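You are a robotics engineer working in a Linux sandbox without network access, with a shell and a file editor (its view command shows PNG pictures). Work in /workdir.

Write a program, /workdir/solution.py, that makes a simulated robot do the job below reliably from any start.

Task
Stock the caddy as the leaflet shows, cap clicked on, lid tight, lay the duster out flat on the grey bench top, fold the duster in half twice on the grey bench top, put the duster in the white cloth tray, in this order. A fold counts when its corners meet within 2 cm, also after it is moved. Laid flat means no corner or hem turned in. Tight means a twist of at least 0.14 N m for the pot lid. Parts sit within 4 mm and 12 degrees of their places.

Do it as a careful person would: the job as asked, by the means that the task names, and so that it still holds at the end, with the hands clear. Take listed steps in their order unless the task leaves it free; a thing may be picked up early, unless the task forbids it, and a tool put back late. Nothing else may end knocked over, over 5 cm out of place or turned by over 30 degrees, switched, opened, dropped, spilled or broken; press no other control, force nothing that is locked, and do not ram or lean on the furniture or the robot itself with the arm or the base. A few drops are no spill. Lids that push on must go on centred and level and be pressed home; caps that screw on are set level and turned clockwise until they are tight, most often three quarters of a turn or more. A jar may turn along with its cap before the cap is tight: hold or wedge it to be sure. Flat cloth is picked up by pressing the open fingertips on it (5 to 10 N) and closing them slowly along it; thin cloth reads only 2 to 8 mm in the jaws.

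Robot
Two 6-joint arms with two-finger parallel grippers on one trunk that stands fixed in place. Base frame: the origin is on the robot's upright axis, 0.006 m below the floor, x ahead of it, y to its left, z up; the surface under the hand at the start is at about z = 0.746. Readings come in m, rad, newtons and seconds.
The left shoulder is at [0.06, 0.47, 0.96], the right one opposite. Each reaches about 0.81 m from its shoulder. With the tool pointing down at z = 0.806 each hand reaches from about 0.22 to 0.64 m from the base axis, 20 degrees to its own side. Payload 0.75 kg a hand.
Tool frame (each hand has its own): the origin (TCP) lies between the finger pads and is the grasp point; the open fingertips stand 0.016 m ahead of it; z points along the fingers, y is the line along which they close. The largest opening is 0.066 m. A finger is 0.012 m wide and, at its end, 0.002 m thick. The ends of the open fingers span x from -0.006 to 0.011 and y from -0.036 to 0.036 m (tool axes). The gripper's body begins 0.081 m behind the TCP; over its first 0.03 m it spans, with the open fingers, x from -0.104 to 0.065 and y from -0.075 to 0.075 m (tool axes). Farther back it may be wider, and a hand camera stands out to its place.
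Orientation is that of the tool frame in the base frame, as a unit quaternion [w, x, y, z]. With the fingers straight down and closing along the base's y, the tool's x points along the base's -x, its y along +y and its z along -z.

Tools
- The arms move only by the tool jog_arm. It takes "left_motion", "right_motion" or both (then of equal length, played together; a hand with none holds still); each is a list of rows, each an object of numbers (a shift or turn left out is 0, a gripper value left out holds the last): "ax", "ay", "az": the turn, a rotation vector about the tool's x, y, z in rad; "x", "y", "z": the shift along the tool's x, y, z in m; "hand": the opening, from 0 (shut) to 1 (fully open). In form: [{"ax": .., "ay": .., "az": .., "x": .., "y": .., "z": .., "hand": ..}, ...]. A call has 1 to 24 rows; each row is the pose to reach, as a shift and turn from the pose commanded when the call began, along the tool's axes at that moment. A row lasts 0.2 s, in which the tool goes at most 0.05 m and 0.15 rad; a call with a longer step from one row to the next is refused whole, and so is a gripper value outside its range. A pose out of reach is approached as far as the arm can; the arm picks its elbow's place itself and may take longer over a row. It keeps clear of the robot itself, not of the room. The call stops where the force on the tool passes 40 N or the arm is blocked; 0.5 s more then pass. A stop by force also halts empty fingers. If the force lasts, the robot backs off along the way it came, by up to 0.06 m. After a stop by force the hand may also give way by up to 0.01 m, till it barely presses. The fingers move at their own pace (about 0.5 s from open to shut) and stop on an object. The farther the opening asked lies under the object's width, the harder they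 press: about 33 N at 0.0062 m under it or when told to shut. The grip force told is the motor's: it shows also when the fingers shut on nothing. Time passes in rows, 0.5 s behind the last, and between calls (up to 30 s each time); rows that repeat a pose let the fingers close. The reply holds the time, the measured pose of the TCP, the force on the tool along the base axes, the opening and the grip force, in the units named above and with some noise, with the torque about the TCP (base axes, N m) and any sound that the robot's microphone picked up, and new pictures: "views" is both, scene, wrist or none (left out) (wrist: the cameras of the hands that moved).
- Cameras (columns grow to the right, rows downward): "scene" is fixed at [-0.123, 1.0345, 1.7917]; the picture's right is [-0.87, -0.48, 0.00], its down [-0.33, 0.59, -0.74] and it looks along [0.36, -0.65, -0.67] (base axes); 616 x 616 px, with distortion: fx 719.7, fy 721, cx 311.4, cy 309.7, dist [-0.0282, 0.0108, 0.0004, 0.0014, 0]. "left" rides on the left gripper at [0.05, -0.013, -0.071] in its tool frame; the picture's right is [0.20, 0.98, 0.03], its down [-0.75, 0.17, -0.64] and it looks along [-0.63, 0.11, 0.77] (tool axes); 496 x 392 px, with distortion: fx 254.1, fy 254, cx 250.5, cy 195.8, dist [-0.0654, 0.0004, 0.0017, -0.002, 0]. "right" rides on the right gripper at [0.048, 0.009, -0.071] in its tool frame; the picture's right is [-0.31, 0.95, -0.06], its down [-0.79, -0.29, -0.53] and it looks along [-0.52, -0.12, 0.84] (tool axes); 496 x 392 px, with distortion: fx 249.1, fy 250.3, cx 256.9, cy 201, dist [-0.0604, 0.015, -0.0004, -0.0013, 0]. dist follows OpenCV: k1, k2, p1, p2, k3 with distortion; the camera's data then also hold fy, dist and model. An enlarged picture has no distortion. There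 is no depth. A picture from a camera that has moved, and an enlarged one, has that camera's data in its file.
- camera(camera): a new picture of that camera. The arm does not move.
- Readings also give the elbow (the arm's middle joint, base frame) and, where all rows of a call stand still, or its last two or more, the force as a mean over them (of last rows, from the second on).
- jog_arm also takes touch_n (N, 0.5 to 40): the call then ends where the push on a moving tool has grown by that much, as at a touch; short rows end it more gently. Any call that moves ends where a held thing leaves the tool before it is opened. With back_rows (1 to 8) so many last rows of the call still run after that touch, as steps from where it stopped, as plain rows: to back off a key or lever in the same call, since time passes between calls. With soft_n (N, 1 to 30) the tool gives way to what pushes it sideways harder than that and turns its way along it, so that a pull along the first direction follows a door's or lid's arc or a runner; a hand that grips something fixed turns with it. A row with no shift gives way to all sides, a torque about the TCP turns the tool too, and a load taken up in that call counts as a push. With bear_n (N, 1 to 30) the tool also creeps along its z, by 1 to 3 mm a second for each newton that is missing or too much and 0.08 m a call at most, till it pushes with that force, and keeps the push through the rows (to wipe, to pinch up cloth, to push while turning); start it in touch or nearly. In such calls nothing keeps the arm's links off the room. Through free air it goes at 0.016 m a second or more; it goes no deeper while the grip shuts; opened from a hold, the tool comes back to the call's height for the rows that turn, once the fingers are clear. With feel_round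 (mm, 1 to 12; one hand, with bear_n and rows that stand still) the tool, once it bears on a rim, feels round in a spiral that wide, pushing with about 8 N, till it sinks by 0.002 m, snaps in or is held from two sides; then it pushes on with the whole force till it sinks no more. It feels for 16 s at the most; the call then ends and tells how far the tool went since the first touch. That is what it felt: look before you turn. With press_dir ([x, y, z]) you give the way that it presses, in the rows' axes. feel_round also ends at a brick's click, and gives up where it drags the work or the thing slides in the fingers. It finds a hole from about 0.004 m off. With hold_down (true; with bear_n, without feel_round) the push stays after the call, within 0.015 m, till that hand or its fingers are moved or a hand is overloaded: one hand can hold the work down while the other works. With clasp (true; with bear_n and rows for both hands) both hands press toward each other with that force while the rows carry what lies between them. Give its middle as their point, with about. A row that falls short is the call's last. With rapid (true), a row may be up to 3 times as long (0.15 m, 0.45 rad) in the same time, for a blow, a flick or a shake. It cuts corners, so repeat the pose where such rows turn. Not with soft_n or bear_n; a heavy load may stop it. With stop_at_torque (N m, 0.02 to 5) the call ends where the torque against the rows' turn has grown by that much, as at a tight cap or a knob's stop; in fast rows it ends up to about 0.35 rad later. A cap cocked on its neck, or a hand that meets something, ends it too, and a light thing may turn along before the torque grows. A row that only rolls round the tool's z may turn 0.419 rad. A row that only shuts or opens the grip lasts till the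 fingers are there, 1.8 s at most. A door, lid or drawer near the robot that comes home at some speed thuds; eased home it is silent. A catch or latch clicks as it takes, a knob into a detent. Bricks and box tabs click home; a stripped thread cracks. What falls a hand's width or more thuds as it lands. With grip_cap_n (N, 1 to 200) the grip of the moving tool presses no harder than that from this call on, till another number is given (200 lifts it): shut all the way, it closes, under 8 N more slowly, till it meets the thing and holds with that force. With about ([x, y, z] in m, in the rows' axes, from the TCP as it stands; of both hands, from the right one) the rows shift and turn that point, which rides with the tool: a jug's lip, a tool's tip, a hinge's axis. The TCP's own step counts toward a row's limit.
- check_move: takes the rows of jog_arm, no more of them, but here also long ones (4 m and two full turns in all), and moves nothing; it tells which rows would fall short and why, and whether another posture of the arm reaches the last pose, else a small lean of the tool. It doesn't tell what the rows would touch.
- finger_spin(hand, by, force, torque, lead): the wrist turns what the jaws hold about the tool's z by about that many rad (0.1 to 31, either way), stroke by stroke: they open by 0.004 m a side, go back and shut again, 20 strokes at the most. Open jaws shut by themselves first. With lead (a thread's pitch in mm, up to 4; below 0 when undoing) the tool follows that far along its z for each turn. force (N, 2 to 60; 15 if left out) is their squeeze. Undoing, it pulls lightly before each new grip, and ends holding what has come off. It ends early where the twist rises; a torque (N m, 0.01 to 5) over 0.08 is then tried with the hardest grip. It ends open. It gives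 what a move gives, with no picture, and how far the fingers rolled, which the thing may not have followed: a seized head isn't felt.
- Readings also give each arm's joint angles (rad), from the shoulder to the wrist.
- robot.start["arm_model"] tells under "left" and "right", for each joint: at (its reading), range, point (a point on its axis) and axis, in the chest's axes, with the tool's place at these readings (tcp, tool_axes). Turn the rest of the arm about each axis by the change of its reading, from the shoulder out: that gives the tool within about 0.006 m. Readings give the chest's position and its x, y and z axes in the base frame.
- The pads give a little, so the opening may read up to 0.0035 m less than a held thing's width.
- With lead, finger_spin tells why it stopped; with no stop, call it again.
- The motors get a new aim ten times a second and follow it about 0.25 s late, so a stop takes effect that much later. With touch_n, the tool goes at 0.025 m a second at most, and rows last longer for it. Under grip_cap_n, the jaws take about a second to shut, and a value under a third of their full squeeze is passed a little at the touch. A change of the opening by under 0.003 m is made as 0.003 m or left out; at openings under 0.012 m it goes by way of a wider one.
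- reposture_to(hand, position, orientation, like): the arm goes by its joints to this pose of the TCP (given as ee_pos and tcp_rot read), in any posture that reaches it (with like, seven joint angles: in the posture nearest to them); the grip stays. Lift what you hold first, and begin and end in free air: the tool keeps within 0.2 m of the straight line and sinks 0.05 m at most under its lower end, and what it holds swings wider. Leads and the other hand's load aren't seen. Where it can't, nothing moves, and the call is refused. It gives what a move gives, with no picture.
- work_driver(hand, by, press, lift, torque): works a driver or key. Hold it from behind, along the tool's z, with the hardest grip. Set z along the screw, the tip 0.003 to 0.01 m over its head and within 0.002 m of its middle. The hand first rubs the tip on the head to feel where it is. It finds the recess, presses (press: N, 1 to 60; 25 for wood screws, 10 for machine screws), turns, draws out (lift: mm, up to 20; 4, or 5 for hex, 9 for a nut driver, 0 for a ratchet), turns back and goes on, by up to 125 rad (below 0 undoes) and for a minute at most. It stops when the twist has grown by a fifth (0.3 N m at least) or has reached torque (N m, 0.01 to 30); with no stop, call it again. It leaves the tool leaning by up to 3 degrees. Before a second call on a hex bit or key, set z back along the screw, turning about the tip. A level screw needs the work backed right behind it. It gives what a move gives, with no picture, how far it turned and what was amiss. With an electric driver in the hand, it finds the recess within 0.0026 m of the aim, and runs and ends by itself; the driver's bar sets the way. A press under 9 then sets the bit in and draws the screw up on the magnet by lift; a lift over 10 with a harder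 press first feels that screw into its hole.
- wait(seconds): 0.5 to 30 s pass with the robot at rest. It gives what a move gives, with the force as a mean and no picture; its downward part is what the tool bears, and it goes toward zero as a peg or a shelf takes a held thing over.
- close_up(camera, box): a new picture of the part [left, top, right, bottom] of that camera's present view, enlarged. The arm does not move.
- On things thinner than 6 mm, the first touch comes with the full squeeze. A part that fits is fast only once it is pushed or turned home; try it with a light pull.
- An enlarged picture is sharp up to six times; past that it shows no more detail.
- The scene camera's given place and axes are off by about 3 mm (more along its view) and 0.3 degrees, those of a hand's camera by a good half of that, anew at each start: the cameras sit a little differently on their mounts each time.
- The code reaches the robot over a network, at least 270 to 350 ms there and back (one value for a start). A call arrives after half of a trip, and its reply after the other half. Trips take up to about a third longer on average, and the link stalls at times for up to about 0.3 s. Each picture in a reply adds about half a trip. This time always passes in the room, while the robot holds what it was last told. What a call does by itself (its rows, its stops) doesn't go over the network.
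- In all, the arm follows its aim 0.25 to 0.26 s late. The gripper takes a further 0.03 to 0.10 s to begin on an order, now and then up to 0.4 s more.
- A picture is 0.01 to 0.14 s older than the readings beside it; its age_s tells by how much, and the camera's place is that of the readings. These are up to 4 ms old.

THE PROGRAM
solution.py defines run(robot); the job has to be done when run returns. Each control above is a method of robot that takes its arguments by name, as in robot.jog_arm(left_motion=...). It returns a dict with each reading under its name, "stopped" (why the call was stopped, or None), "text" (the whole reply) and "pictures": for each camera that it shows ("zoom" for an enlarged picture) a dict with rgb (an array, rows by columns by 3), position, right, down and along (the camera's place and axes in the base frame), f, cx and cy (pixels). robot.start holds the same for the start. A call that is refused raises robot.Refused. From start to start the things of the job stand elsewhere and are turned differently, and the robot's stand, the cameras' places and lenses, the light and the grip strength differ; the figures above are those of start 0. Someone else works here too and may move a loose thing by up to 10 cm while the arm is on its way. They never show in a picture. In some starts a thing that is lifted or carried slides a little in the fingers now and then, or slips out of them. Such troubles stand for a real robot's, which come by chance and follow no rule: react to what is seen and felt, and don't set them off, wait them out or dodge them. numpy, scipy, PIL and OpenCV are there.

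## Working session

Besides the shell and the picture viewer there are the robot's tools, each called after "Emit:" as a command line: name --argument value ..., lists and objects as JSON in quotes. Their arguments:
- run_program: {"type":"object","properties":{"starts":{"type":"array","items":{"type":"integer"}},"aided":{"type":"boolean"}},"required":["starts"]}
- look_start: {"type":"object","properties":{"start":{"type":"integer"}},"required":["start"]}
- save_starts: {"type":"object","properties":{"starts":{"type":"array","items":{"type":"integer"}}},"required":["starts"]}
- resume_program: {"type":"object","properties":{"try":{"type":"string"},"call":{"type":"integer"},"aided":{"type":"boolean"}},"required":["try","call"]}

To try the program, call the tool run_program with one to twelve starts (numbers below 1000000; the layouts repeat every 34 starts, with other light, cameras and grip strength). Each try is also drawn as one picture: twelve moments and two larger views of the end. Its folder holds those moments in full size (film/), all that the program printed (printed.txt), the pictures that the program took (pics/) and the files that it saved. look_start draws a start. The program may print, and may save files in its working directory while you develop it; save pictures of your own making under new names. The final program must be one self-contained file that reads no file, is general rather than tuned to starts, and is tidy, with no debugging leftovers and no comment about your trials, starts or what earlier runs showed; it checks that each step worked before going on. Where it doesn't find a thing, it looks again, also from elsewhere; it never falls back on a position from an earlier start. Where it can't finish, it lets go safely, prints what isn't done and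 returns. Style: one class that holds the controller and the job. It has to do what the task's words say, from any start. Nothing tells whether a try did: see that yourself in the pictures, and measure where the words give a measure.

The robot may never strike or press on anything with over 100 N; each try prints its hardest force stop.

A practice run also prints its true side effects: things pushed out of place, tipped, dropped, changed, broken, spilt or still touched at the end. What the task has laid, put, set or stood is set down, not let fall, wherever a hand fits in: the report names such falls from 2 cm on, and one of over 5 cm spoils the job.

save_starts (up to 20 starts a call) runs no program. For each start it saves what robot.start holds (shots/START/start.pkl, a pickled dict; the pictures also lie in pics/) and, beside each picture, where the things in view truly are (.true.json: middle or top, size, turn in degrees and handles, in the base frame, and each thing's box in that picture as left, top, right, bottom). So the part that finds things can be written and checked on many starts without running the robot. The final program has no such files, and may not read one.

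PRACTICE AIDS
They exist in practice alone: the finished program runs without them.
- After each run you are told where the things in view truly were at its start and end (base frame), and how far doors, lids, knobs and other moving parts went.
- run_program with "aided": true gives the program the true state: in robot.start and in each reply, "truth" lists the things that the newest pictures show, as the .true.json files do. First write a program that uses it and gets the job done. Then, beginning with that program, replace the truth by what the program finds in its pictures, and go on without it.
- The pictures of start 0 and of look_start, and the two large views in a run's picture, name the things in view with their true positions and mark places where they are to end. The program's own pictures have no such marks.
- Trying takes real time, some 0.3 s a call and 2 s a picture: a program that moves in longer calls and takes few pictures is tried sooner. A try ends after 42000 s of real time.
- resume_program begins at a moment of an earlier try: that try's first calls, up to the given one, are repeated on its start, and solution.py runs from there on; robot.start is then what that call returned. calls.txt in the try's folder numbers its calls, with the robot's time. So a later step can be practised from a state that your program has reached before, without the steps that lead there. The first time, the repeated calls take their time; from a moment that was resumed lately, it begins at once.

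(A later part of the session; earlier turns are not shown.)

```bash
cd /workdir && sed -n 1,450p src/70_cloth.py
```

```text
    # ------------------------------------------------------------ room for the duster

    def towed(self, name, shift):
        """Where the caddy comes to stand when it is towed by the can or the pot's lid; it swings in behind them."""
        hitch, caddy = self.seat(name)[:3, 3], self.place["caddy"]
        swerve = wrap(bearing(shift) - bearing(hitch - caddy[:3, 3])) * (1 - np.exp(-length(shift) / 0.14))
        return shifted(hinge(about_z(swerve), hitch) @ caddy, shift)

    def towing(self, name, shift):
        """How to tow the caddy by the can or the pot's lid: (tool pose, opening) or None."""
        hand, here, skip = self.stocker, self.place["caddy"], (name, SEATS[name][0])
        holds = [self.best_hold(hand, (name, grip_of(TOW_AT[name], lean)), skip) for lean in LEANS]
        self.move_caddy(self.towed(name, shift))
        options = [(ease + later - 0.5 * np.arccos(-tool[2, 2]), tool, width) for ease, tool, width in filter(None, holds)
                   for later in [self.ease(hand, shifted(tool, shift), width, skip)] if later is not None
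                   and joint_room(self.posture(hand, shifted(tool, shift + TOW_LAG * unit(shift)))) > -0.06
                   and np.abs(self.posture(hand, tool) - self.posture(hand, shifted(tool, shift))).max() < 1.3]
        self.move_caddy(here)
        return max(options, key=lambda option: option[0])[1:] if options else None

    def tow_caddy(self, name, shift, tool, width):
        hand, before = self.stocker, self.seat(name)[:3, 3]
        self.travel(hand, self.posture(hand, shifted(tool, 0.085 * UP)), width)
        self.track_caddy(self.look(hand, self.caddy_corners()))
        tool = shifted(tool, self.seat(name)[:3, 3] - before)
        self.approach(hand, tool, (0.01, 0.0))
        self.close_on(hand, name, self.seat(name))
        self.held[hand] = None
        self.lost["caddy"] = self.place["caddy"][:3, 3]
        self.slide(hand, shifted(tool, shift + TOW_LAG * unit(shift)), 0.01, touching=True)
        self.note('towed', name, shift, (self.tool(hand) - shifted(tool, shift))[:3, 3] * 1000, self.force(hand))  #D
        self.move_caddy(self.towed(name, shift))
        self.slide(hand, self.tool(hand), touching=True)
        self.set_jaws(hand, width)
        self.slide(hand, shifted(self.tool(hand), 0.09 * UP))
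        self.refind_caddy()
        del self.lost["caddy"]
        self.note('   now', self.place["caddy"][:3, 3], [(n, self.true(n)['centre'][2], self.true(n)['tilt'], self.true(n)['yaw']) for n in ('can', 'oil', 'cap', 'lid', 'pot', 'caddy') if self.true(n)])  #D

    def tows(self):
        """The tows that keep the caddy on the bench and clear of the other things: (part to hold, shift)."""
        for name, way in itertools.product(TOW_AT, np.arange(-5, 6) * 0.15):
            for far in np.arange(0.04, 0.33, 0.03):
                shift = far * np.sign(HOLES[SEATS[name][0]][0]) * heading(bearing(self.place["caddy"][:, 0]) + way)
                edge = even_ring(self.caddy_corners(self.towed(name, shift))[:4], 0.02)
                if self.bench_margin(edge).min() < 0.03 or any(distance_to(thing, self.place[thing], edge).min() < 0.03
                                                               for thing in {"leaflet", "tray", "rest"} & set(self.place)):
                    break
                yield name, shift

    def choose_site(self, tows):
        """Choose where the duster is to lie flat; gives the tow that makes room for it there, or None."""
        sites = np.array([pose(about_z(yaw), spot) for yaw in np.arange(-3, 4) * 0.1
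                          for spot in level_grid(np.array([0.44, -0.02, self.level]), 0.15, 0.015).reshape(-1, 3)
                          if abs(spot[0] - 0.44) < 0.07])

        def placed(points):
            return np.vstack(points) @ sites[:, :3, :3].transpose(0, 2, 1) + sites[:, None, :3, 3] + 0.003 * UP

        def crowding(name, frame, points, enough):
            gaps = distance_to(name, frame, points.reshape(-1, 3)).reshape(len(sites), -1).min(1)
            return np.maximum(enough - gaps, 0) ** 2 + 4 * np.maximum(0.025 - gaps, 0) ** 2

        rims = placed([even_ring(box_corners(size)[:4], 0.0447) + 0.02 * (size[0] > size[1]) * EX
                       for size in (DUSTER_SIZE, DUSTER_SIZE[[1, 0, 2]], 0.4 * DUSTER_SIZE)])
        laid = placed([even_ring(box_corners(DUSTER_SIZE + 0.016 * EX)[:4], 0.024) - 0.014 * EX])
        fingers, wrists = (placed([(x, SENSE[hand] * y, 0) for x in (-0.09, -0.035, 0.02, 0.075) for hand in HANDS]) for y in (0.215, 0.25))
        reach = length(flat(placed([(0.11, -0.145 * SENSE[hand], 0) for hand in HANDS]) - list(SHOULDER.values()))).max(1)
        crowded = (sum(weight * crowding(name, self.place[name], points, enough)
                       for weight, points, enough in ((0.6, rims, 0.06), (0.6, fingers, 0.06), (5, laid, 0.025))
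                       for name in ("tray", "rest", "leaflet") if name in self.place)
                   + 2 * np.maximum(0.035 - self.bench_margin(rims).min(1), 0) ** 2 + 0.5 * np.maximum(reach - 0.58, 0) ** 2
                   + 3 * np.maximum(0.265 - rims[..., 0].min(1), 0) ** 2)
        options = []
        for name, shift in [("can", np.zeros(3)), *tows]:
            caddy = self.towed(name, shift)
            total = crowded + 0.6 * crowding("caddy", caddy, rims, 0.11) + 0.6 * crowding("caddy", caddy, wrists, 0.1)
            cost = 0.0004 * shift.any() + 0.002 * length(shift) + 0.001 * length(caddy[:3, 0] - self.place["caddy"][:3, 0])
            options.append((total.min() + cost, name, shift, sites[total.argmin()]))
        for cost, name, shift, self.site in sorted(options, key=lambda option: option[0]):
            self.note('site', cost * 1e3, shift, self.site[:3, 3], bearing(self.site[:, 0]))  #D
            if not shift.any():
                return None
            towing = self.towing(name, shift)
            if towing:
                return name, shift, *towing

    def clear_site(self):
        """Choose where the duster is to be spread, and draw the caddy aside while it is in the way."""
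        self.park(self.caddy_corners())
        self.find_tray()
        if self.caddy_home is None:
            self.caddy_home = self.place["caddy"]
        for left in range(3, -1, -1):
            tow = self.choose_site(self.tows() if left else ())
            if not tow:
                return
            self.tow_caddy(*tow)

    def return_caddy(self):
        """Draw the caddy back to where it stood."""
        def astray(frame):
            return length(self.caddy_corners(frame) - self.caddy_corners(self.caddy_home)).mean()

        for _ in range(3):
            tows = sorted((tow for tow in self.tows() if astray(self.towed(*tow)) < astray(self.place["caddy"]) - 0.02),
                          key=lambda tow: astray(self.towed(*tow)))
            tow = next(((*tow, *towing) for tow in tows[:20] for towing in [self.towing(*tow)] if towing), None)
            if tow:
                self.tow_caddy(*tow)

    # ------------------------------------------------------------ handling cloth

    def cloth_chart(self, views, grid):
        """For places on the bench: 1 where the duster shows, -1 where a view shows bare ground, else 0."""
        cloth, bare = 0.0, 0.0
        for view in views:
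            share, (_, saturation, value) = tint(view, "cloth").copy(), cv2.split(view["hsv"])
            for name in {"rest", "oil", "rod", "brush"} & set(self.place):
                hull = cv2.convexHull(project(view, self.extent(name, margin=0.004)).clip(-9999, 9999).astype(np.int32))
                cv2.fillConvexPoly(share, hull * (np.abs(hull).max() < 9999), 0)
            pixels, printed = project(view, grid), self.on_leaflet(view, grid.reshape(-1, 3)).reshape(grid.shape[:-1])
            cloth = np.maximum(cloth, sample(share, pixels) * ~printed)
            bare = np.maximum(bare, sample(cv2.erode(ramp(value, 0.64, 0.76) * ramp(saturation, 0.28, 0.18), np.ones((3, 3))), pixels))
        return cloth * (1 - bare) - bare

    def see_duster(self):
        """The duster's rim on the bench, as both hands' cameras see it from above; each sees what the other's fingers hide."""
        for half in (0.3, 0.45, 0.45, 0.3):
            centre, goals = flat(self.place["duster"][:3, 3]) + self.level * UP, {}
            apart = 0.125 if self.hangs and not self.pulls else 0.08
            for hand, aside in zip(HANDS, centre + [(-0.135, apart, 0.0), (0.015, -apart, 0.0)]):
                q = self.outlook(hand, aside, 0.4, SENSE[hand] * np.pi / 2 - bearing(aside - SHOULDER[hand]))
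                goals[hand] = self.resting_posture(hand) if q is None else q
            self.go(goals, dict.fromkeys(HANDS, OPENING))
            views, grid = [self.look(hand) for hand in HANDS], level_grid(centre, half, 0.0015)
            rim = rim_of(np.maximum(self.cloth_chart(views, grid + 0.002 * UP), 0), grid)
            if rim is not None:
                self.place["duster"] = pose(self.place["duster"][:3, :3], (rim.min(0) + rim.max(0)) / 2)
                if length(self.place["duster"][:3, 3] - centre) < 0.08:
                    self.cloth_note(views, rim)  #D
                    return rim
        raise RuntimeError("the duster was not found")

    def tips(self, hand):
        """The pose of the fingertips."""
        return self.tool(hand) @ pose(np.eye(3), TIPS)

    def next_posture(self, hand, tips, last):
        """The posture a step from the last that has the fingertips at a pose, turned from it as little as the joints allow."""
        def misfit(q):
            return six_of(inverse(tips) @ self.tool(hand, q) @ pose(np.eye(3), TIPS)) * np.repeat([1.0, 100.0], 3)

        q, last = self.posture(hand, tips @ pose(np.eye(3), -TIPS)), np.clip(last, *SWEEP_RANGE)
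        low, high = np.clip([last - 0.3, last + 0.3], *SWEEP_RANGE)
        return q if ((low < q) & (q < high)).all() else least_squares(misfit, last, bounds=(low, high), ftol=1e-4).x

    def joint_rows(self, rows):
        """The joint paths that take the fingertips through rows of stances."""
        paths = {hand: [] for hand in rows[0]}
        for stances, (hand, path) in itertools.product(rows, paths.items()):
            path.append(self.next_posture(hand, stances[hand], [self.q[hand], *path][-1]))
        return paths

    def sweep_rows(self, stops, step):
        """The stances, row by row, that take the fingertips of one or both hands in step through some poses."""
        stops = [{hand: self.tips(hand) for hand in stops[0]}, *stops]
        moves = np.array([[six_of(inverse(a[hand]) @ b[hand]) for hand in a] for a, b in zip(stops, stops[1:])])
        rows = np.r_[0, np.cumsum(np.maximum(length(moves[..., :3]) / 0.12, length(moves[..., 3:]) / step).max(1) + 1e-6)]
        parts = np.interp(self.eased(rows[-1]) * rows[-1], rows, range(len(rows)))
        return [{hand: between(stops[i][hand], stops[i + 1][hand], part - i) for hand in stops[0]}
                for part in parts for i in [min(int(part), len(moves) - 1)]]

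    def sweep(self, stops, step=0.02, widths=None, touching=True):
        self.follow(self.joint_rows(self.sweep_rows(stops, step)), widths, touching)

    def stances(self, hand, spot, ways, moves=()):
        """Poses of fingertips that stand level round a spot, close along one of some ways and can make some moves.

        Gives (merit, the pose and those that it moves to), the best first.
        """
        options = []
        for way, flip, lean in itertools.product(np.atleast_2d(ways), (-1, 1), np.arange(-6, 7) * 0.14):
            path = [move @ pose(pointing_down(bearing(way) + flip * np.pi / 2, lean), spot) for move in (np.eye(4), *moves)]
            tools = [tips @ pose(np.eye(3), -TIPS) for tips in path]
            eases = list(itertools.takewhile(lambda ease: ease is not None, (self.ease(hand, tool, 0.05, ()) for tool in tools)))
            if len(eases) == len(tools) and np.abs(np.diff([self.posture(hand, tool) for tool in tools], axis=0)).max(initial=0) < 2.6:
                options.append((np.mean(eases) - 0.6 * abs(lean) - 0.3 * SENSE[hand] * path[0][1, 0], path))
        return sorted(options, key=lambda option: -option[0])

    def postures(self, stances):
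        return {hand: self.posture(hand, tips @ pose(np.eye(3), -TIPS)) for hand, tips in stances.items()}

    def pair_up(self, options):
        """The best stances of both hands that keep them apart: (merit, poses) or None."""
        for pair in sorted(itertools.product(*options.values()), key=lambda pair: -pair[0][0] - pair[1][0])[:400]:
            stops = [dict(zip(options, stop)) for stop in zip(pair[0][1], pair[1][1])]
            if all(self.hand_gap(self.postures(stop)) > 0.025 for stop in stops):
                return pair[0][0] + pair[1][0], stops[0]
        return None

    def press(self, rows, widths, force):
        """Take the fingertips through rows of stances and openings while they bear on the bench."""
        aims = {hand: self.lead(hand, path) + [self.strain(hand, q, force * ramp(i, -1, 1)) for i, q in enumerate(path)]
                for hand, path in self.joint_rows(rows).items()}
        self.play(aims, dict.fromkeys(aims, widths))

    def stroke(self, stances, widths, force, outward=None):
        """Move the fingertips along the cloth: both alike, or the outward one while the other stays."""
        self.press([self.raised(stances, 0.0, outward, width / 2) for width in widths], widths, force)

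    def holds_cloth(self, hand):
        return 0.00125 < self.width(hand) < 0.02

    def check_hold(self, hands):
        if not all(map(self.holds_cloth, hands)):
            raise RuntimeError("the duster slipped out of the fingers")

    @staticmethod
    def raised(stances, height, moves=None, part=1.0):
        return {hand: shifted(tips, height * UP + part * (moves or {}).get(hand, 0.0)) for hand, tips in stances.items()}

    def standby(self, hand):
        """A posture that leaves the site to the other arm."""
        return self.resting_posture(hand, away_from=carry(self.site, box_corners((0.3, 0.36, 0.3))))

    def hover_over(self, stances, width, beside=False):
        """Go to some poses of the fingertips; a hand that goes alone sends the other away, unless it is to work beside it."""
        goals = {hand: self.posture(hand, self.within_reach(hand, tips[:3, :3], tips[:3, 3])) for hand, tips in stances.items()}
        goals.update({hand: self.standby(hand) for hand in HANDS if hand not in stances and not beside})
        self.go(goals, dict.fromkeys(stances, width))

    def take_aim(self, stances, rim):
        """Come over some stances and correct them by how each hand's own camera sees the duster's rim."""
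        self.hover_over(self.raised(stances, 0.03, {hand: tips[:3, 2] for hand, tips in stances.items()}, -0.1), OPENING)
        edges, aimed = [(rim[::2] + 0.002 * UP, unit(np.roll(rim, -3, 0) - np.roll(rim, 3, 0))[::2], "cloth")], {}
        for hand, tips in stances.items():
            view = self.look(hand)
            frame = fit_pose([view], lambda eye: edges, np.eye(4), [0, 0, 0, 0.004, 0.004, 0], (0.016, 0.012, 0.008))[0]
            grid = level_grid(tips[:3, 3], 0.012, 0.003)
            self.note('aim', hand, frame[:2, 3] * 1000, sample(tint(view, "cloth"), project(view, grid)).mean()); self.draw(view, lambda eye: edges, frame, 'aim')  #D
            if sample(tint(view, "cloth"), project(view, grid)).mean() < 0.3:
                raise RuntimeError("the duster is not where it was")
            aimed[hand] = frame @ tips
        return aimed

    def touch_down(self, stances, width, height=0.016):
        self.sweep([self.raised(stances, height)], 0.025, dict.fromkeys(stances, width), False)
        self.sweep([self.raised(stances, 0.002)], 0.008)

    def gather(self, stances, width, force, outward=None):
        """Shut the fingertips along the cloth: from both sides, or from outward to a finger that stays."""
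        widths = np.r_[width, np.linspace(width, 0, 8)]
        self.stroke(stances, widths, force, outward)
        if max(map(self.width, stances)) > 0.012:
            self.press([stances] * 2, 0.0, force)
        self.press([self.raised(stances, 0.004)] * 2, 0.0, 0.0)
        for hand in stances: self.note('pinch', hand, width, force, self.width(hand), self.force(hand), (self.tips(hand) - stances[hand])[:3, 3] * 1000, stances[hand][:2, 3] * 1000, 'lean', np.arccos(-stances[hand][2, 2]))  #D

    def pinch(self, stances, width, force, outward):
        """Take hold of flat cloth; a hand that gets too little tries again, harder and with its inner finger farther in.

        Gives the stances in which the hands end, and the widest opening that it took.
        """
        empty = stances
        for more, firm in ((0.0, 0.00225), (1.5, 0.00195), (3.0, 0.0)):
            self.touch_down(self.raised(empty, 0.0, outward, width / 2), width)
            self.gather(empty, width, force + more, outward)
            stances = {**stances, **empty}
            empty = {hand: tips for hand, tips in empty.items() if not firm < self.width(hand) < 0.02}
            if not (empty and firm):
                break
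            self.stroke(empty, np.linspace(0, width, 5), 2.0, outward)
            wider = min(0.011, OPENING - width)
            empty = self.raised(empty, 0.0, {hand: way + unit(way) for hand, way in outward.items()}, -0.55 * wider)
            width += wider
        self.check_hold(stances)
        return stances, width

    def rub(self, stances, frame, goal, width, force):
        """Draw and turn the fingertips, and the cloth under them, along the bench as a frame goes to a goal."""
        step = six_of(inverse(frame) @ goal)
        parts = np.r_[0, 0, self.eased(max(length(step[3:]) / 0.014, length(step[:3]) / 0.09))]
        self.touch_down(stances, width)
        self.press([{hand: between(frame, goal, part) @ inverse(frame) @ tips for hand, tips in stances.items()}
                    for part in parts], width, force)
        self.sweep([self.raised({hand: self.tips(hand) for hand in stances}, 0.07)], touching=False)

    # ------------------------------------------------------------ spreading

    def site_corner(self, hand, side, inset=0.0):
        """A corner of the site: side is -1 for the near edge and 1 for the far one."""
        return carry(self.site, (DUSTER_SIZE / 2 - inset) * [side, -SENSE[hand], 0])

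    def loose_side(self):
        """The side of the site where the duster has been stretched least."""
        return -self.hem[2] if self.hem else -1

    def draw_corner(self, rim, jobs, pinned=False):
        """Of some jobs, each a point of the rim and a goal, do the longest: slide that corner of the duster there.

        If it is to be pinned, the other hand holds its far end down meanwhile.
        """
        options = []
        for share, (index, goal), hand in itertools.product((1.0, 0.6, 0.3), jobs, HANDS):
            if share < 1 and any(length(option[3]) > 0.04 for option in options):
                break
            inward = unit(rim[index - 15] + rim[(index + 15) % len(rim)] - 2 * rim[index])
            spot = rim[index] + 0.014 * inward
            move = share * (goal - spot)
            options += [(merit + 10 * length(move) + (length(move) > 0.04) - 0.5 * abs(path[0][:3, 1] @ inward), hand, path[0], move)
                        for merit, path in self.stances(hand, spot, ANY_WAY, [pose(np.eye(3), part * move) for part in (0.5, 1.0)])]
        if not options:
            raise RuntimeError("the duster is out of reach")
        _, hand, tips, move = max(options, key=lambda option: option[0] - pinned * 0.4 * np.sign(SENSE[option[1]] * option[3][1]))
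        self.note('PULL', hand, tips[:2, 3], move[:2], pinned)  #D
        self.pulls += 1
        self.take_aim({hand: tips}, rim)
        self.place["duster"] = shifted(self.place["duster"], move / 2)
        end = rim[(rim @ move).argmin()]
        pair = pinned and SENSE[hand] * move[1] < 0 and self.pair_up({hand: [(0.0, [tips])], OTHER[hand]: self.stances(
            OTHER[hand], end + 0.02 * unit(rim.mean(0) - end), ANY_WAY)})
        if pair:
            pin = {OTHER[hand]: pair[1][OTHER[hand]]}
            self.hover_over(self.raised(pair[1], 0.07), 0.012)
            self.touch_down(pair[1], 0.012)
            self.press([pin] * 3, 0.012, 7.0)
        self.rub({hand: tips}, tips, shifted(tips, move), 0.012, 3.0)
        if pair:
            self.sweep([self.raised(pin, 0.07)], touching=False)

    def pull_out(self, rim):
        """Draw an end of a heap's loose side toward its corner of the site, and farther if the heap has not opened."""
        inset = 0.035 - 0.02 * np.clip(self.pulls - 1, 0, 2) * EY
        side = self.loose_side() * (-1) ** (self.pulls // 4)
        self.draw_corner(rim, [((rim @ self.site[:3, :3] @ [side, -0.6 * SENSE[hand], 0]).argmax(), self.site_corner(hand, side, inset))
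                               for hand in HANDS], self.pulls > 2 and ring_area(rim) < 0.6 * DUSTER_AREA)

    @staticmethod
    def corner_hold(hand, tips, outward, way, hanging, twist=0.0):
        """The orientation of a hand that has pinched a corner along its diagonal, as the duster lies (0) or hangs (1).

        The hem leads along a way.  A twist above zero tightens the hem, one below zero the duster's side.
        """
        aside = -SENSE[hand] * np.sign(way[0]) * np.cross(UP, way)
        diagonal = unit((1 - twist) * way + (1 + twist) * aside)
        return (turn((hanging * np.pi / 2 + max(twist, 0.0)) * np.cross(way, UP))
                @ turn(hanging * np.pi / 2 * np.cross(UP, diagonal)) @ swing(outward, diagonal) @ tips[:3, :3])

    def hems(self, rim, widths):
        """Pairs of corners that may end a hem of one of some widths, the likeliest first.

        A heap is best taken by its near side, and a duster that has been spread by its best hem, if it can be
        the one that hung lowest.  The more pulls have been in vain, the less is asked of a pair, and chance
        keeps a vain choice from lasting.
        """
        options, spread = [], 1.0 if self.hangs else ramp(ring_area(rim) / DUSTER_AREA, 0.62, 0.8)
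        vain = max(self.pulls - (1 if self.hangs else 3), 0) * (len(widths) > 1)
        for first, second in itertools.permutations(rim_corners(rim), 2):
            apart, inward = length(second[0] - first[0]), unit(np.cross(UP, second[0] - first[0]))
            ahead = inward @ self.site[:3, 0]
            beyond = -((rim - first[0]) @ inward).min()
            bent = length(np.linspace(first[0], second[0], 20)[:, None] - rim).min(1).mean()
            as_hem = (first[3] + second[3] + 1.5 * np.exp(-((apart + 0.005 - widths) / 0.022) ** 2).max() - 60 * bent
                      - 0.25 * ahead * self.loose_side() + 0.3 * (1 if apart > 0.31 else min(ahead, 0))
                      + self.random.normal(0, min(0.08 * self.hangs, 0.6) * (len(widths) > 1)))
            score = spread * as_hem + (1 - spread) * (2 * ahead + 1.5 * ramp(apart, 0.22, 0.27) - 1) - 25 * beyond
            if (widths.min() - 0.045 - 0.03 * min(vain, 3) < apart < 0.37 + 0.05 * vain and beyond < 0.06 + 0.02 * vain
                    and score > 0.9 - 0.2 * self.pulls - vain):
                options.append((score, first, second))
                self.note('hem', score, first[0][:2], first[3], second[0][:2], second[3])  #D
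        return [option[1:] for option in sorted(options, key=lambda option: -option[0])]

    def hem_grips(self, rim, first, second):
        """How to take a hem by its corners: stances, the ways to the tips and the side of the site for it; or None."""
        inward, options, outward = unit(np.cross(UP, second[0] - first[0])), {}, {}
        side, apart = 1 if inward @ self.site[:3, 0] < -0.5 else -1, length(first[0] - second[0])
        for hand, (tip, *edges, square) in zip(HANDS[::-side], [(first[0], first[2], first[1], first[3]), second]):
            for hem, flank in [(unit(first[0] + second[0] - 2 * tip), inward), edges][int(square >= 0.4):]:
                outward[hand] = -unit(hem + flank)
                spots = tip + 0.002 * (hem - flank) - np.outer(np.arange(0.0255, 0.052, 0.0028), outward[hand])
                depths = np.minimum(ring_depth(rim, spots), ring_depth(rim, spots - 0.02 * outward[hand])).clip(max=0.012)
                if depths.max() > 0.008:
                    break
            spot = spots[depths.argmax()] - 0.027 * outward[hand]
            goal = carry(self.hem_line(side, DUSTER_SIZE[int(apart < 0.31)]), [-0.015 * side, -SENSE[hand] * (apart / 2 - 0.03), 0])
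            options[hand] = self.stances(hand, spot, outward[hand], [pose(np.eye(3), 0.027 * outward[hand])] + [
                shifted(hinge(self.corner_hold(hand, np.eye(4), outward[hand], side * self.site[:3, 0], hanging), spot),
                        goal - spot + hanging * 0.2 * (UP - side * self.site[:3, 0])) for hanging in (1, 0)])
        pair = self.pair_up(options)
        self.note('grips', side, first[0][:2], second[0][:2], [len(s) for s in options.values()], bool(pair))  #D
        return pair and (pair[1], outward, side)

    def reach_hem(self, rim, widths):
        """How to take the best hem in reach; or None, after a pull that brings one into reach or into sight."""
        hems = self.hems(rim, widths)[:3]
        for corners in hems:
            grips = self.hem_grips(rim, *corners)
            if grips:
                return grips
        for near, far in (sorted((corner[0] for corner in corners), key=lambda tip: tip[0]) for corners in hems):
            if far[0] - near[0] > 0.15 and self.pulls < 2:
                return self.draw_corner(rim, [(length(rim - near).argmin(), near + 0.075 * unit((rim.mean(0) - near) * EY))])
        return self.pull_out(rim)

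    def span(self):
        return length(self.tips("left")[:3, 3] - self.tips("right")[:3, 3])

    def hem_poses(self, line, span, back, height, hanging, twist=0.0):
        """The poses of fingertips that hold a hem so far back from a frame's y axis, where it is to lie, and so high."""
        poses, (stances, outward, side) = {}, self.hem
        for hand in HANDS:
            spot = carry(line, [-side * (HEM_INSET + back), -SENSE[hand] * span / 2, height])
            for part in np.linspace(hanging, 0, 8):
                poses[hand] = pose(self.corner_hold(hand, stances[hand], outward[hand], side * line[:3, 0], part, twist), spot)
                q = self.posture(hand, self.within_reach(hand, poses[hand][:3, :3], spot))
                if (self.clearance(hand, q, 0.0, ("duster", "bench")) > 0.012
                        and carry(self.tool(hand, q), hand_points(0.0))[:, 2].min() > self.level + min(0.015, height - 0.01)):
                    break
            if part < hanging: self.note('   less hanging', hand, back, height, hanging, part)  #D
        return poses

    def hem_line(self, side, depth=DUSTER_SIZE[0]):
        """Where on a side of the site the held hem is to lie when so much cloth hangs from it."""
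        spare = (depth - DUSTER_SIZE[0]) / 2
        return self.site @ pose(np.eye(3), [side * (DUSTER_SIZE[0] + spare - 0.024) / 2 - 0.012 + (side > 0) * 1.2 * spare,
                                            np.clip(-self.site[1, 3], -abs(spare), abs(spare)), 0])

    def hang(self, stances, side):
        """Lift the duster by the corners that the hands have pinched, and stretch the hem; gives the span of the hands."""
        self.snap('pinched', self.place["duster"][:3, 3], (0.3, 0.36, 0.02))  #D
        span, widest = np.clip(self.span() - 0.015, 0.18, 0.27), max(self.span() - 0.01, 0.31)
        reached, line = 0.0, self.hem_line(side)
        self.place["duster"] = self.site
        lifted, aloft = self.raised(stances, 0.08), self.hem_poses(line, span, 0.16, 0.36, 1, -0.15)
        midway = {hand: pose(between(lifted[hand], aloft[hand], 0.6)[:3, :3], (lifted[hand] + aloft[hand])[:3, 3] / 2) for hand in HANDS}
        apart = (midway["right"] - midway["left"])[:3, 3]
        midway = self.raised(midway, 0.06, {hand: SENSE[hand] * unit(apart) for hand in HANDS}, (span - length(apart)) / 2)
        try:
            self.sweep([lifted, midway, aloft], 0.025)
        except RuntimeError:
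            if self.tips("left")[2, 3] < midway["left"][2, 3]:
                self.sweep([lifted, self.raised(stances, 0.01)])
            raise
        while span < widest and self.span() > max(reached + 0.0108, span - 0.0075):
            self.check_hold(HANDS)
            span, reached = min(span + 0.015, widest), self.span()
            self.sweep([self.hem_poses(line, span, 0.16, 0.36, 1, -0.15)])
            self.note('   span', span, self.span(), self.force('left'), self.force('right'))  #D
```

```bash
cd /workdir && sed -n 450,881p src/70_cloth.py
```

```text
            self.note('   span', span, self.span(), self.force('left'), self.force('right'))  #D
        self.snap('hanging', self.site[:3, 3], (0.2, 0.4, 0.38))  #D
        self.check_hold(HANDS)
        return self.span()

    def fling(self, line, span, depth, swing_path):
        """Swing the hanging duster, so that its lower hem lands on the far side of the site from a line, its edge leading."""
        rows = [self.hem_poses(line, span, depth - 0.024 + lead, depth + rise, 1, -0.15) for lead, rise in swing_path]
        self.sweep(rows[:1], 0.02)
        self.follow(self.joint_rows(rows[1:]), touching=True, rapid=True)
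        self.snap('flung', self.site[:3, 3], (0.36, 0.4, 0.1))  #D

    def lay_hem(self, line, span, width):
        """Bring the held hem down to a line, its corners trailing outward, and stroke them out by so much."""
        self.sweep([*(self.hem_poses(line, span, *stop) for stop in LAYING),
                    self.hem_poses(line, span - 0.02, 0.005, 0.01, 0, 0.15), self.hem_poses(line, span, 0.0, 0.004, 0)], 0.012)
        self.snap('down', line[:3, 3], (0.3, span + 0.1, 0.02))  #D
        ends, side = self.hem_poses(line, span, 0.0, 0.0, 0), self.hem[2]
        ways = {hand: unit(side * line[:3, 0] - SENSE[hand] * line[:3, 1]) for hand in HANDS}
        self.stroke(ends, np.r_[0, np.linspace(0, width, 7), width], 3.0, ways)
        self.sweep([self.raised(ends, 0.07, ways, width / 2)], touching=False)

    def shed_duster(self):
        """Part the hands, and lay down what they still hold of the duster, drawing it toward the site's near corners."""
        if self.hand_gap({}) < 0.02:
            way = unit(flat(np.subtract(*(carry(self.tool(hand), -0.1 * UP) for hand in HANDS))))
            self.sweep([{hand: shifted(self.tips(hand), 0.01 * UP - 0.025 * SENSE[hand] * way) for hand in HANDS}])
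        holds = {hand: self.tips(hand) for hand in HANDS if self.holds_cloth(hand)}
        if any(tips[2, 3] > self.level + 0.07 for tips in holds.values()):
            stops = [{hand: pose(swing(tips[:3, 2], -UP) @ tips[:3, :3], self.site_corner(hand, side, 0.085) + way)
                      for hand, tips in holds.items()} for side, way in ((1, 0.25 * UP), (-1, 0.015 * UP - 0.04 * EX))]
            for hand in set(HANDS) - set(holds):
                self.go({hand: self.standby(hand)}, {})
            self.sweep(stops, 0.025)

    def spread(self, rim, widths):
        """Hang the duster by a hem and draw it over the site; a heap with no hem is pulled wider."""
        grips = self.reach_hem(rim, widths) if self.hangs or self.pulls > 1 else self.pull_out(rim)
        if not grips:
            return
        stances, outward, side = grips
        self.pulls += 1
        stances = self.take_aim(stances, rim)
        self.hem, self.folds, self.hangs, self.pulls = grips, 0, self.hangs + 1, 0
        stances, gathered = self.pinch(stances, 0.036, 4.5, {hand: 1.5 * way for hand, way in outward.items()})
        span = self.hang(stances, side)
        depth = DUSTER_SIZE[int(span < 0.26)]
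        line = self.hem_line(side, depth)
        self.note('LAY', depth, self.hangs % 2 == 0)  #D
        self.fling(line, span, depth, SWING if self.hangs % 2 else WHIP)
        self.lay_hem(line, span, min(gathered + 0.006, OPENING))

    # ------------------------------------------------------------ folding

    def lies_square(self, rim, folds):
        """Whether a rim is that of the duster with so many folds, with no corner or side dented by more than its ripples."""
        box, (least, most, dent) = rim_box(rim), FOLDED[folds]
        sides, ripples = length(np.roll(box, -1, 0) - box).reshape(2, 2), 0.0 if folds else 0.004 * ramp(self.hangs, 5, 12)
        return (((least < sides + ripples) & (sides < most)).all()
                and length(even_ring(box)[:, None] - rim).min(1).max() < dent + ripples / 2)

    @staticmethod
    def frame_of(rim, way):
        """The middle of an oblong rim, with x along the sides that are nearest to a way."""
        box = rim_box(rim)
        sides = np.roll(box, -1, 0) - box
        along = max(unit(sides - np.roll(sides, 2, 0)), key=lambda side: side @ way)
        return pose(about_z(bearing(along)), box.mean(0))

    def corners_of(self, rim, side):
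        """The corners at the near (-1) or far (1) end of an oblong rim, as frames whose x leads away from the robot."""
        axes, box = self.frame_of(rim, EX)[:3, :3], rim_box(rim)
        return {hand: pose(axes, box[(box @ axes @ [side, -SENSE[hand], 0]).argmax()]) for hand in HANDS}

    def track(self, corners):
        """Where the duster's far corners have got to."""
        area = np.vstack([carry(corner, box_corners((0.24, 0.14, 0))) for corner in corners.values()])
        views, found = [self.look("scene", area), *map(self.look, HANDS)], {}
        for hand, corner in corners.items():
            def pattern(x, y):
                out, far = np.maximum(x, -SENSE[hand] * y), np.maximum(np.abs(x), np.abs(y))
                return -np.clip(out / 0.001, -1, 1) * (np.abs(out) < 0.009) * (far < 0.045)

            grid = level_grid(carry(corner, 0.002 * UP), 0.09, 0.001)
            score, frame = match_pattern(self.cloth_chart(views, grid), grid, pattern, 0.05, bearing(corner[:, 0]) + np.arange(-3, 4) * 0.07,
                                         length(grid - corner[:3, 3]) < 0.04)[0]
            found[hand] = shifted(corner, flat((frame - corner)[:3, 3]) * (score > 0.7))
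            self.note('cloth track', hand, score, frame[:2, 3] * 1000, (frame - corner)[:2, 3] * 1000, self.own())  #D
        return found

    def side_hold(self, hand, corner, stop, steeper):
        """The pose of fingertips at a stop beside a corner, if the hand points down by so much more."""
        (along, inward, height, width, slant, slope, angle), sense = stop, SENSE[hand]
        way = heading(sense * (np.pi / 2 - slant))
        rotation = (about_y(angle) @ turn(0.85 * np.cos(angle) * np.cross(UP, way))
                    @ np.column_stack([sense * np.cross(UP, way), sense * UP, way]))
        rotation = turn((slope + steeper + np.arcsin(rotation[2, 2])) * unit(np.cross(UP, rotation[:, 2]))) @ rotation
        spot = [along, sense * (inward + 0.01 * steeper * ramp(angle, 0, 0.8)), height]
        tips = corner @ pose(rotation, spot) @ pose(np.eye(3), np.sign(np.cos(angle)) * sense * width / 2 * EY)
        overturned = wrap(self.postures({hand: tips})[hand][5] - 2.89)
        return tips @ pose(about_z(-sense * overturned * (0 < overturned < 1.2)), 0)

    def side_room(self, hand, corner, stop):
        """How much room a hand has at a stop beside a corner, and how much steeper it has to be for that."""
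        options = []
        for steeper in np.arange(6) * 0.1:
            q = self.postures({hand: self.side_hold(hand, corner, stop, steeper)})[hand]
            options.append((min(self.clearance(hand, q, round(stop[3], 3), ("duster", "bench")), joint_room(q) + 0.12), steeper))
            if options[-1][0] > 0.009:
                break
        return max(options)

    def side_path(self, corners, stops):
        """The stances of hands that go through some stops beside their corners and keep clear of the other things."""
        paths = [[self.side_hold(hand, corner, stop, steeper) for stop, steeper in
                  zip(stops, ndimage.maximum_filter1d([self.side_room(hand, corner, stop)[1] for stop in stops], 3))]
                 for hand, corner in corners.items()]
        return [dict(zip(corners, poses)) for poses in zip(*paths)]

    def side_stroke(self, corners, stops):
        """Open or shut the hands as they go through some stops."""
        stops = np.vstack([stops, stops[-1]])
        self.press(self.side_path(corners, stops), stops[:, 3], 0.0)

    def arc(self):
        """The stops of hands that turn the duster's near end over for its next fold."""
        half, (slant, drawn, _) = DUSTER_SIZE[self.folds] / 2, FOLDS[self.folds]
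        return np.array([(max(half - (half - END_INSET) * np.cos(angle) - drawn, END_INSET), ENTRY[-1, 1],
                          0.003 + 0.002 * (1 + self.folds) * angle + (half - END_INSET) * (0.81 * sine + 0.2 * sine ** 4),
                          0.0, slant, 0.83 + (slant - 0.5) * sine ** 2, min(angle, 0.97 * np.pi))
                         for angle in np.linspace(0, np.pi, 13) for sine in [np.sin(angle)]])

    def can_fold(self, corners, most=0.5):
        """Whether both hands have room to fold the duster by some near corners, being steeper by so much at most."""
        return all(room > 0.004 and steeper <= most for stop in [*self.arc()[-1] + LEAVING[3:], *ENTRY, *self.arc()]
                   for hand, corner in corners.items() for room, steeper in [self.side_room(hand, corner, stop)])

    def folding_place(self, start):
        """The place nearest to a start where the once folded duster lies end on and leaves both hands room."""
        size, options = np.array([DUSTER_SIZE[1], DUSTER_SIZE[0] / 2, 0]), []
        for x, y, yaw in itertools.product(np.arange(0.405, 0.52, 0.015), np.arange(-7, 8) * 0.025, np.arange(-3, 4) * 0.15):
            frame = pose(about_z(yaw), [x, y, self.level])
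            rim = carry(frame, even_ring(box_corners(size)[:4], 0.034))
            room = min(self.bench_margin(rim).min() + 0.012,
                       *(distance_to(name, place, rim).min() for name, place in self.place.items() if name != "duster"))
            reach = max(length(flat(carry(frame, size * [0.5, -0.5 * SENSE[hand], 0]) - SHOULDER[hand])) for hand in HANDS)
            if room > 0.006:
                options.append((5 * min(room, 0.03) - 3 * reach - length(frame[:3, 3] - start) - 0.1 * abs(yaw), frame))
        options.sort(key=lambda option: -option[0])
        for (doubt, most), (_, frame) in itertools.product(((0.02, 0.15), (0.01, 0.35), (0.0, 0.5)), options[:150]):
            if self.can_fold({hand: frame @ pose(np.eye(3), (size / 2 + doubt * EY) * [-1, -SENSE[hand], 0]) for hand in HANDS}, most):
                self.note('folding place', most, frame[:2, 3], bearing(frame[:, 0]))  #D
                return frame
        raise RuntimeError("there is no room for the second fold")

    def swivel(self, rim, frame, goal):
        """Slide and turn the folded duster with both hands, so that a frame on it comes as far toward a goal as they allow."""
        for part, apart in itertools.product((1.0, 0.6, 0.3), (0.11, 0.09)):
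            end = pose(between(frame, goal, part)[:3, :3], goal[:3, 3])
            moves, way = [between(frame, end, half) @ inverse(frame) for half in (0.5, 1.0)], np.sign(frame[1, 0] + goal[1, 0]) * EX
            pair = self.pair_up({hand: self.stances(hand, carry(frame, -apart * SENSE[hand] * way), ANY_WAY, moves) for hand in HANDS})
            if pair:
                self.note('SWIVEL', part, apart)  #D
                self.take_aim(pair[1], rim)
                self.place["duster"] = end
                return self.rub(pair[1], frame, end, 0.03, 3.0)
        raise RuntimeError("the duster is out of reach")

    def raise_rucks(self, stances, corners, slack):
        """Push up a ruck in each side of the duster; the fingertips stay on it."""
        outward = {hand: -corners[hand][:3, 0] for hand in stances}
        self.touch_down(self.raised(stances, 0.0, outward, OPENING / 2), OPENING)
        self.stroke(stances, OPENING - slack * np.r_[0, 0, np.linspace(0, 1, 5), 1], 4.5, outward)

    def find_ruck(self, hand, corner):
        """Where the duster's side stands highest off the bench: how far from a corner, how far inward and how high."""
        along, heights = np.arange(0.04, 0.17, 0.0005), np.arange(-0.015, 0.035, 0.0005)
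        view, grid = self.look(hand), carry(corner, along[:, None, None] * EX + np.outer(heights, UP))
        lit = sample(tint(view, "cloth") * view["hsv"][..., 1:].prod(2), project(view, grid))
        cloth = lit > 0.2 * lit.max()
        if cloth.any(1).mean() < 0.5:
            raise RuntimeError("the duster is not where it was")
        along, edge = along[cloth.any(1)], heights[cloth.argmax(1)][cloth.any(1)]
        foot = np.max([slope * along + np.percentile(edge - slope * along, 5) for slope in np.linspace(-0.2, 0.2, 21)], 0)
        room = ndimage.gaussian_filter1d(ndimage.minimum_filter1d(edge - foot, 13), 4)
        best, eye = (room * (np.abs(along - 0.1) < 0.04)).argmax(), carry(inverse(corner), view["eye"])
        im = (sample(view['image'], project(view, grid)) * 150).clip(0, 255).astype(np.uint8)[cloth.any(1)]; im[range(len(along)), ((foot + room + .015) / .0005).astype(int).clip(0, 99)] = (0, 0, 255); im[best, ::4] = (255, 0, 0); cv2.imwrite(f'fit_{self.n:03d}_ruck.jpg', cv2.resize(im.transpose(1, 0, 2)[::-1, :, ::-1], None, fx=2, fy=2))  #D
        self.note('   ruck', hand, along[best], foot[best], room[best], self.own())  #D
        return along[best], foot[best] * abs(eye[1]) / (eye[2] - foot[best]), room[best]

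    def finger_covered(self, hand):
        """Whether cloth lies on the tip of a hand's lower finger."""
        spots = [(0.002, -SENSE[hand] * self.width(hand) / 2, -back) for back in np.arange(0.0, 0.009, 0.001)]
        view = self.look(hand)
        self.note('   covered', hand, sample(tint(view, "cloth"), project(view, carry(self.tips(hand), spots)))); self.draw(view, lambda eye: [(np.array(spots),)], self.tips(hand), 'tip')  #D
        return sample(tint(view, "cloth"), project(view, carry(self.tips(hand), spots))).mean() > 0.5

    def enter_ruck(self, hand, stance, corner):
        """Take a hand off the ruck that it has raised and put a finger under it; a ruck that is too low is raised more."""
        for again in range(4):
            if again:
                self.hover_over(self.raised({hand: stance}, 0.06), OPENING, True)
                self.raise_rucks({hand: stance}, {hand: corner}, 0.018 + 0.004 * again)
            self.sweep([self.raised({hand: self.tips(hand)}, 0.05)], 0.015, touching=False)
            outlook = self.side_path({hand: corner}, ENTRY[:2])
            self.hover_over(outlook[0], ENTRY[0, 3], True)
            self.sweep(outlook[1:], 0.012, touching=False)
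            along, inward, height = self.find_ruck(hand, corner)
            if height > 0.004:
                entry = self.side_path({hand: corner}, ENTRY[2:-1] + [along - ENTRY[2, 0], inward] @ np.eye(2, 7))
                for stop in entry[:3]:
                    self.sweep([stop], 0.012, touching=False)
                    self.note('   near', (self.tips(hand) - stop[hand])[:3, 3] * 1000, self.force(hand))  #D
                self.sweep(entry[3:], 0.006)
                if self.finger_covered(hand):
                    return True
                self.sweep(entry[-2::-1], 0.012)
        return False

    def take_side(self, hand, corner):
        """Slide the finger that is under the duster's side to a corner, and shut the hand if it gets there.

        Gives the corner as it has come to lie and how far it stands out beyond the fingers.
        """
        for left in (1, 0):
            self.sweep(self.side_path({hand: corner}, ENTRY[-1:]), 0.008)
            end = self.overhang(hand, corner)
            self.note('   slid', hand, end, self.own())  #D
            if end < END_INSET + 0.008 or not left:
                break
            corner = corner @ pose(np.eye(3), max(END_INSET - end, -0.025) * EX)
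        if end < END_INSET + 0.016:
            self.side_stroke({hand: corner}, np.linspace(ENTRY[-1], self.arc()[0], 8))
        return corner, end

    def holds_layers(self, hand):
        """Whether a hand holds every layer of the duster: after the first fold, more than it held for that one."""
        if not self.holds_cloth(hand):
            return False
        width = np.mean([self.width(hand)] + [self.call("wait", seconds=0.5)[hand + "_grip_width"] for _ in range(3)])
        self.note('   layers', hand, width)  #D
        if not self.folds:
            self.ply = min(self.ply, max(width, 0.0016))
        return not self.folds or width > self.ply + 0.0003 - 0.0001 * self.pulls

    def take_sides(self, rim):
        """Take the duster's near corners from the sides, one hand after the other, so that one always holds it in place.

        Gives how each hand's own camera sees the duster shifted, the corners and how far they stand out; or None.
        """
        corners, near, ends = self.corners_of(rim, -1), {}, {}
        pair = self.pair_up({hand: self.stances(hand, carry(corner, [0.13, 0.014 * SENSE[hand], 0]), corner[:3, 0])
                             for hand, corner in corners.items()})
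        if not pair:
            raise RuntimeError("the duster's sides are out of reach")
        stances = self.take_aim(pair[1], rim)
        aims = {hand: tips @ inverse(pair[1][hand]) for hand, tips in stances.items()}
        self.raise_rucks(stances, corners, 0.022 - 0.004 * self.folds)
        for hand in HANDS:
            if self.enter_ruck(hand, stances[hand], aims[hand] @ corners[hand]):
                near[hand], ends[hand] = self.take_side(hand, aims[hand] @ corners[hand])
            if not self.holds_layers(hand):
                self.pulls += 1
                for other, corner in near.items():
                    self.leave_sides({other: corner}, self.arc()[0] + self.width(other) * np.eye(7)[3])
                self.note('NO GRIP', hand)  #D
                return self.sweep([self.raised({other: self.tips(other) for other in HANDS}, 0.05)], touching=False)
        return aims, near, ends

    def leave_sides(self, corners, stop):
        """Open the hands at a stop and draw them out to the sides."""
        self.side_stroke(corners, stop + LEAVING[:3])
        self.sweep(self.side_path(corners, stop + LEAVING[3:]), 0.012, touching=False)

    def overhang(self, hand, corner):
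        """How far the duster's end stands out beyond the finger that is under it near a corner."""
        finger = flat(carry(self.tips(hand), -SENSE[hand] * self.width(hand) / 2 * EY)) + (self.level + 0.005) * UP
        beyond = np.arange(0.08, 0.0, -0.001)
        grid = carry(pose(corner[:3, :3], finger), np.outer(np.arange(0, 0.022, 0.002), SENSE[hand] * EY) - beyond[:, None, None] * EX)
        covered = np.median(self.cloth_chart([self.look(hand)], grid), 1) > 0.3
        return beyond[covered.argmax()] if covered.any() else 0.0

    def fold(self, rim):
        """Take the duster's near end from both sides and turn it over onto the far end."""
        arc, grips = self.arc(), self.take_sides(rim)
        if not grips:
            return
        aims, near, ends = grips
        for hand in HANDS: self.note('GRIP', hand, self.width(hand), ends[hand], self.in_tool(hand))  #D
        for done, lifted in ((0, 2), (2, 6)):
            self.sweep(self.side_path(near, arc[done + 1:lifted + 1]), 0.014)
            if not all(map(self.holds_cloth, HANDS)):
                self.note('NO HOLD', lifted)  #D
                self.sweep(self.side_path(near, arc[lifted - 1::-1]), 0.014)
                return self.leave_sides(near, arc[0])
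        _, drawn, offset = FOLDS[self.folds]
        far = {hand: aims[hand] @ corner @ pose(np.eye(3), offset - (arc[-1, 0] + ends[hand]) * EX)
               for hand, corner in self.track(self.corners_of(rim - 0.8 * drawn * near["left"][:3, 0], 1)).items()}
        self.place["duster"] = between(*far.values(), 0.5) @ pose(about_z(-np.pi / (2 - self.folds)), (0.75 * DUSTER_SIZE[self.folds] - drawn) * EX)
        self.folds, self.pulls = self.folds + 1, 0
        self.sweep(self.side_path(far, arc[7:]), 0.013)
        self.snap('down', self.place["duster"][:3, 3], (0.3, 0.38, 0.1)); self.note('steeper', [[round(self.side_room(h, far[h], s)[1] * 10) for s in arc] for h in HANDS])  #D
        self.leave_sides(far, arc[-1])

    def fold_duster(self):
        """Lay the duster out flat and fold it twice; each look at it tells what is to be done next."""
        for _ in range(30):
            rim = self.see_duster()
            self.mark('seen')  #D
            folds = next((folds for folds in range(self.folds + 1) if self.lies_square(rim, folds)), None)
            if folds is None:
                self.spread(rim, DUSTER_SIZE[:2])
                continue
            self.folds, near = folds, self.corners_of(rim, -1)
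            if folds == 2:
                return
            if (length((near["left"] - near["right"])[:, 3]) < 0.31) == folds and self.can_fold(near):
                self.fold(rim)
            elif folds:
                frame = self.frame_of(rim, self.place["duster"][:3, 0])
                self.swivel(rim, frame, self.folding_place(frame[:3, 3]))
            else:
                self.spread(rim, DUSTER_SIZE[1:2])
        raise RuntimeError("the duster is not folded")

    # ------------------------------------------------------------ putting away

    def find_tray(self):
        """Take the tray's place and turn from above."""
        if "tray" not in self.place:
            self.locate("tray")
        guess = self.place["tray"]
        hand, outline = self.nearer_hand(guess[:3, 3]), outline_of("tray")
        views = [self.look("scene", self.extent("tray", margin=0.1))]
        if self.hover(hand, guess[:3, 3], 0.42):
            views.append(self.look(hand))
        centres = level_grid(guess[:3, 3], 0.11, 0.008).reshape(-1, 3)
        guesses = [frame @ pose(about_z(yaw), 0) for view in views for yaw in (0, np.pi / 2)
                   for _, frame in likely_poses(view, outline, centres, np.arange(0, np.pi, 0.08), 0.006)[:1]]
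        score, frame = max((polish(views, outline, guess, [0, 0, 0.05, 0.008, 0.008, 0], 0 * UP) for guess in guesses),
                           key=lambda entry: entry[0])
        self.note('tray', score, self.miss('tray', frame), np.degrees(bearing(frame[:, 0])))  #D
        for view in views: self.draw(view, outline, frame, 'tray')  #D
        self.place["tray"] = frame

    def shove(self, rim, hand, goal):
        """Slide and turn the folded duster with one hand, as far toward a pose as the arm allows."""
        frame = self.frame_of(rim, self.place["duster"][:3, 0])
        step = six_of(inverse(frame) @ goal)
        for part in (1.0, 0.6, 0.3, 0.0):
            goal = frame @ nudge(step * [0, 0, part, 1, 1, 0])
            moves = [between(frame, goal, part) @ inverse(frame) for part in (0.5, 1.0)]
            for _, path in self.stances(hand, frame[:3, 3], ANY_WAY, moves):
                stances = {hand: path[0]}
                self.take_aim(stances, rim)
                self.place["duster"] = goal
                return self.rub(stances, frame, goal, 0.06, 3.0)
        raise RuntimeError("the duster is out of reach")

    def towpath(self, nose, via):
        """The poses of the folded duster's nose as it is towed by way of a place into the middle of the tray."""
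        middle = self.place["tray"][:3, 3]
        way = unit(middle - via)
        for _ in range(3):
            stops = np.array([nose[:3, 3], carry(nose, 0.04 * EX), via, middle + 0.077 * way])
            gone = np.r_[0, np.cumsum(length(np.diff(stops, axis=0)))]
            spots = np.transpose([np.interp(np.linspace(0, gone[-1], 40), gone, column) for column in stops.T])
            poses = [nose]
            for spot in spots[1:]:
                way = unit(spot - carry(poses[-1], -0.09 * EX))
                poses.append(pose(about_z(bearing(way)), spot))
        return poses

    def tow_duster(self, rim, hand):
        """Take the folded duster by its last crease and draw it over the rim into the tray."""
        tray, frame = self.place["tray"], self.frame_of(rim, self.place["duster"][:3, 0])
        nose = frame @ pose(np.eye(3), (DUSTER_SIZE[1] / 4 - 0.036) * EX)
        vias = tray[:3, 3] + np.vstack([far * heading(np.arange(48) * np.pi / 24) for far in (0.06, 0.1, 0.15, 0.2)])
        paths = [self.towpath(nose, via) for via in vias
                 if length(flat(via - SHOULDER[hand])) < 0.72 and unit(tray[:3, 3] - via) @ unit(via - nose[:3, 3]) > -0.2]
        for path in sorted(paths, key=lambda path: abs(path[-1][:3, 0] @ tray[:3, 1]) + 30 * length(path[20][:3, 3] - path[19][:3, 3])):
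            gone = np.arange(40) * length(path[20][:3, 3] - path[19][:3, 3])
            heights = np.minimum(0.016 + 0.7 * gone, np.interp(gone[::-1], (0.0, 0.012, 0.025, 0.045), (0.008, 0.045, 0.07, 0.09)))
            moves = [shifted(stop, height * UP) @ inverse(nose) for stop, height in zip(path, heights)]
            options = self.stances(hand, nose[:3, 3], nose[:3, 0], [shifted(stop, 0.04 * UP) @ inverse(nose) for stop in path[3::4]])
            if options:
                break
        else:
            raise RuntimeError("the tray is out of reach")
        self.note('tow', path[-1][:3, 0] @ tray[:3, 1], [p[:2, 3] for p in path[::13]], 'lean', np.arccos(-options[0][1][0][2, 2]))  #D
        tips = shifted(self.take_aim({hand: options[0][1][0]}, rim)[hand], 0.005 * UP)
        self.pinch({hand: pose(turn(0.1 * nose[:3, 1]) @ tips[:3, :3], tips[:3, 3])}, 0.048, 3.0, {hand: nose[:3, 0]})
        self.snap('gripped', frame[:3, 3], (0.3, 0.2, 0.04))  #D
        self.place["duster"] = pose(path[-1][:3, :3], tray[:3, 3])
        self.sweep([{hand: move @ tips} for move in moves], 0.016)
        self.play({hand: [self.aim[hand]] * 3}, {hand: 0.03})
        self.sweep([self.raised({hand: self.tips(hand)}, 0.08)], touching=False)

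    def see_in_tray(self, hand):
        """The duster's rim as a hand's camera sees it from above, if its middle is in the tray."""
        middle = self.place["tray"][:3, 3] + TRAY_FLOOR * UP
        if not self.hover(hand, middle, 0.36):
            raise RuntimeError("the tray is out of reach")
        view, grid = self.look(hand), level_grid(middle + 0.008 * UP, 0.24, 0.0015)
        self.place["tray"] = polish([view], outline_of("tray"), self.place["tray"], [0, 0, 0.03, 0.004, 0.004, 0], 0 * UP)[1]
        rim = rim_of(np.maximum(self.cloth_chart([view], grid), 0), grid - 0.008 * UP)
        if rim is not None: self.cloth_note([view], rim)  #D
        return rim if rim is not None and length(rim.mean(0) - middle) < 0.08 else None

    def put_away(self):
        """Turn the folded duster's last crease toward the tray, tow it in and slide it clear of the walls."""
        self.find_tray()
        hand, tray = self.nearer_hand(self.place["tray"][:3, 3]), self.place["tray"]
        start = carry(self.site, [-0.01, -0.06 * SENSE[hand], 0])
        entry = min(carry(tray, [0.12 * EX, -0.12 * EX]), key=lambda end: length(end - start))
        start = pose(about_z(bearing(entry - start)), start)
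        for attempt in range(8):
            rim = self.see_in_tray(hand) if length(self.place["duster"][:3, 3] - tray[:3, 3]) < 0.1 else None
            if rim is not None:
                tray = self.place["tray"]
                self.note('in tray', outside_box(*carry(inverse(tray), rim).T[:2], TRAY_SIZE).max())  #D
                if outside_box(*carry(inverse(tray), rim).T[:2], TRAY_SIZE).max() < (0.0 if self.mishaps or attempt > 4 else -0.006):
                    return
                self.shove(rim, hand, tray @ pose(about_z(np.pi * (tray[:3, 0] @ self.place["duster"][:3, 0] < 0)), 0))
                continue
            rim = self.see_duster()
            miss = six_of(inverse(start) @ self.frame_of(rim, self.place["duster"][:3, 0]))
            if abs(miss[2]) < 0.3 and length(miss[3:]) < 0.04:
                self.tow_duster(rim, hand)
            else:
                self.shove(rim, hand, start)
        raise RuntimeError("the duster is not in the tray")
```

```bash
cd /workdir && cat > tmp/y6.py <<'E'
def pinch_variant(self, s, w, f, o):
    if w == .036 and np.random.default_rng().random() < .5:
        s = self.raised(s, 0., {h: v + unit(v) for h, v in o.items()}, -.55 * .008); w = .044
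    return Job.pinch(self, s, w, f, o)
Dev.pinch = pinch_variant
def experiment(j):
    V['limit']=4200
    j.work()
E
python build.py tmp/y6.py && python -c "import solution" && rm -rf runs/127_*
```

```text
UNKNOWN in_tool
unused: {'work'} set()
```

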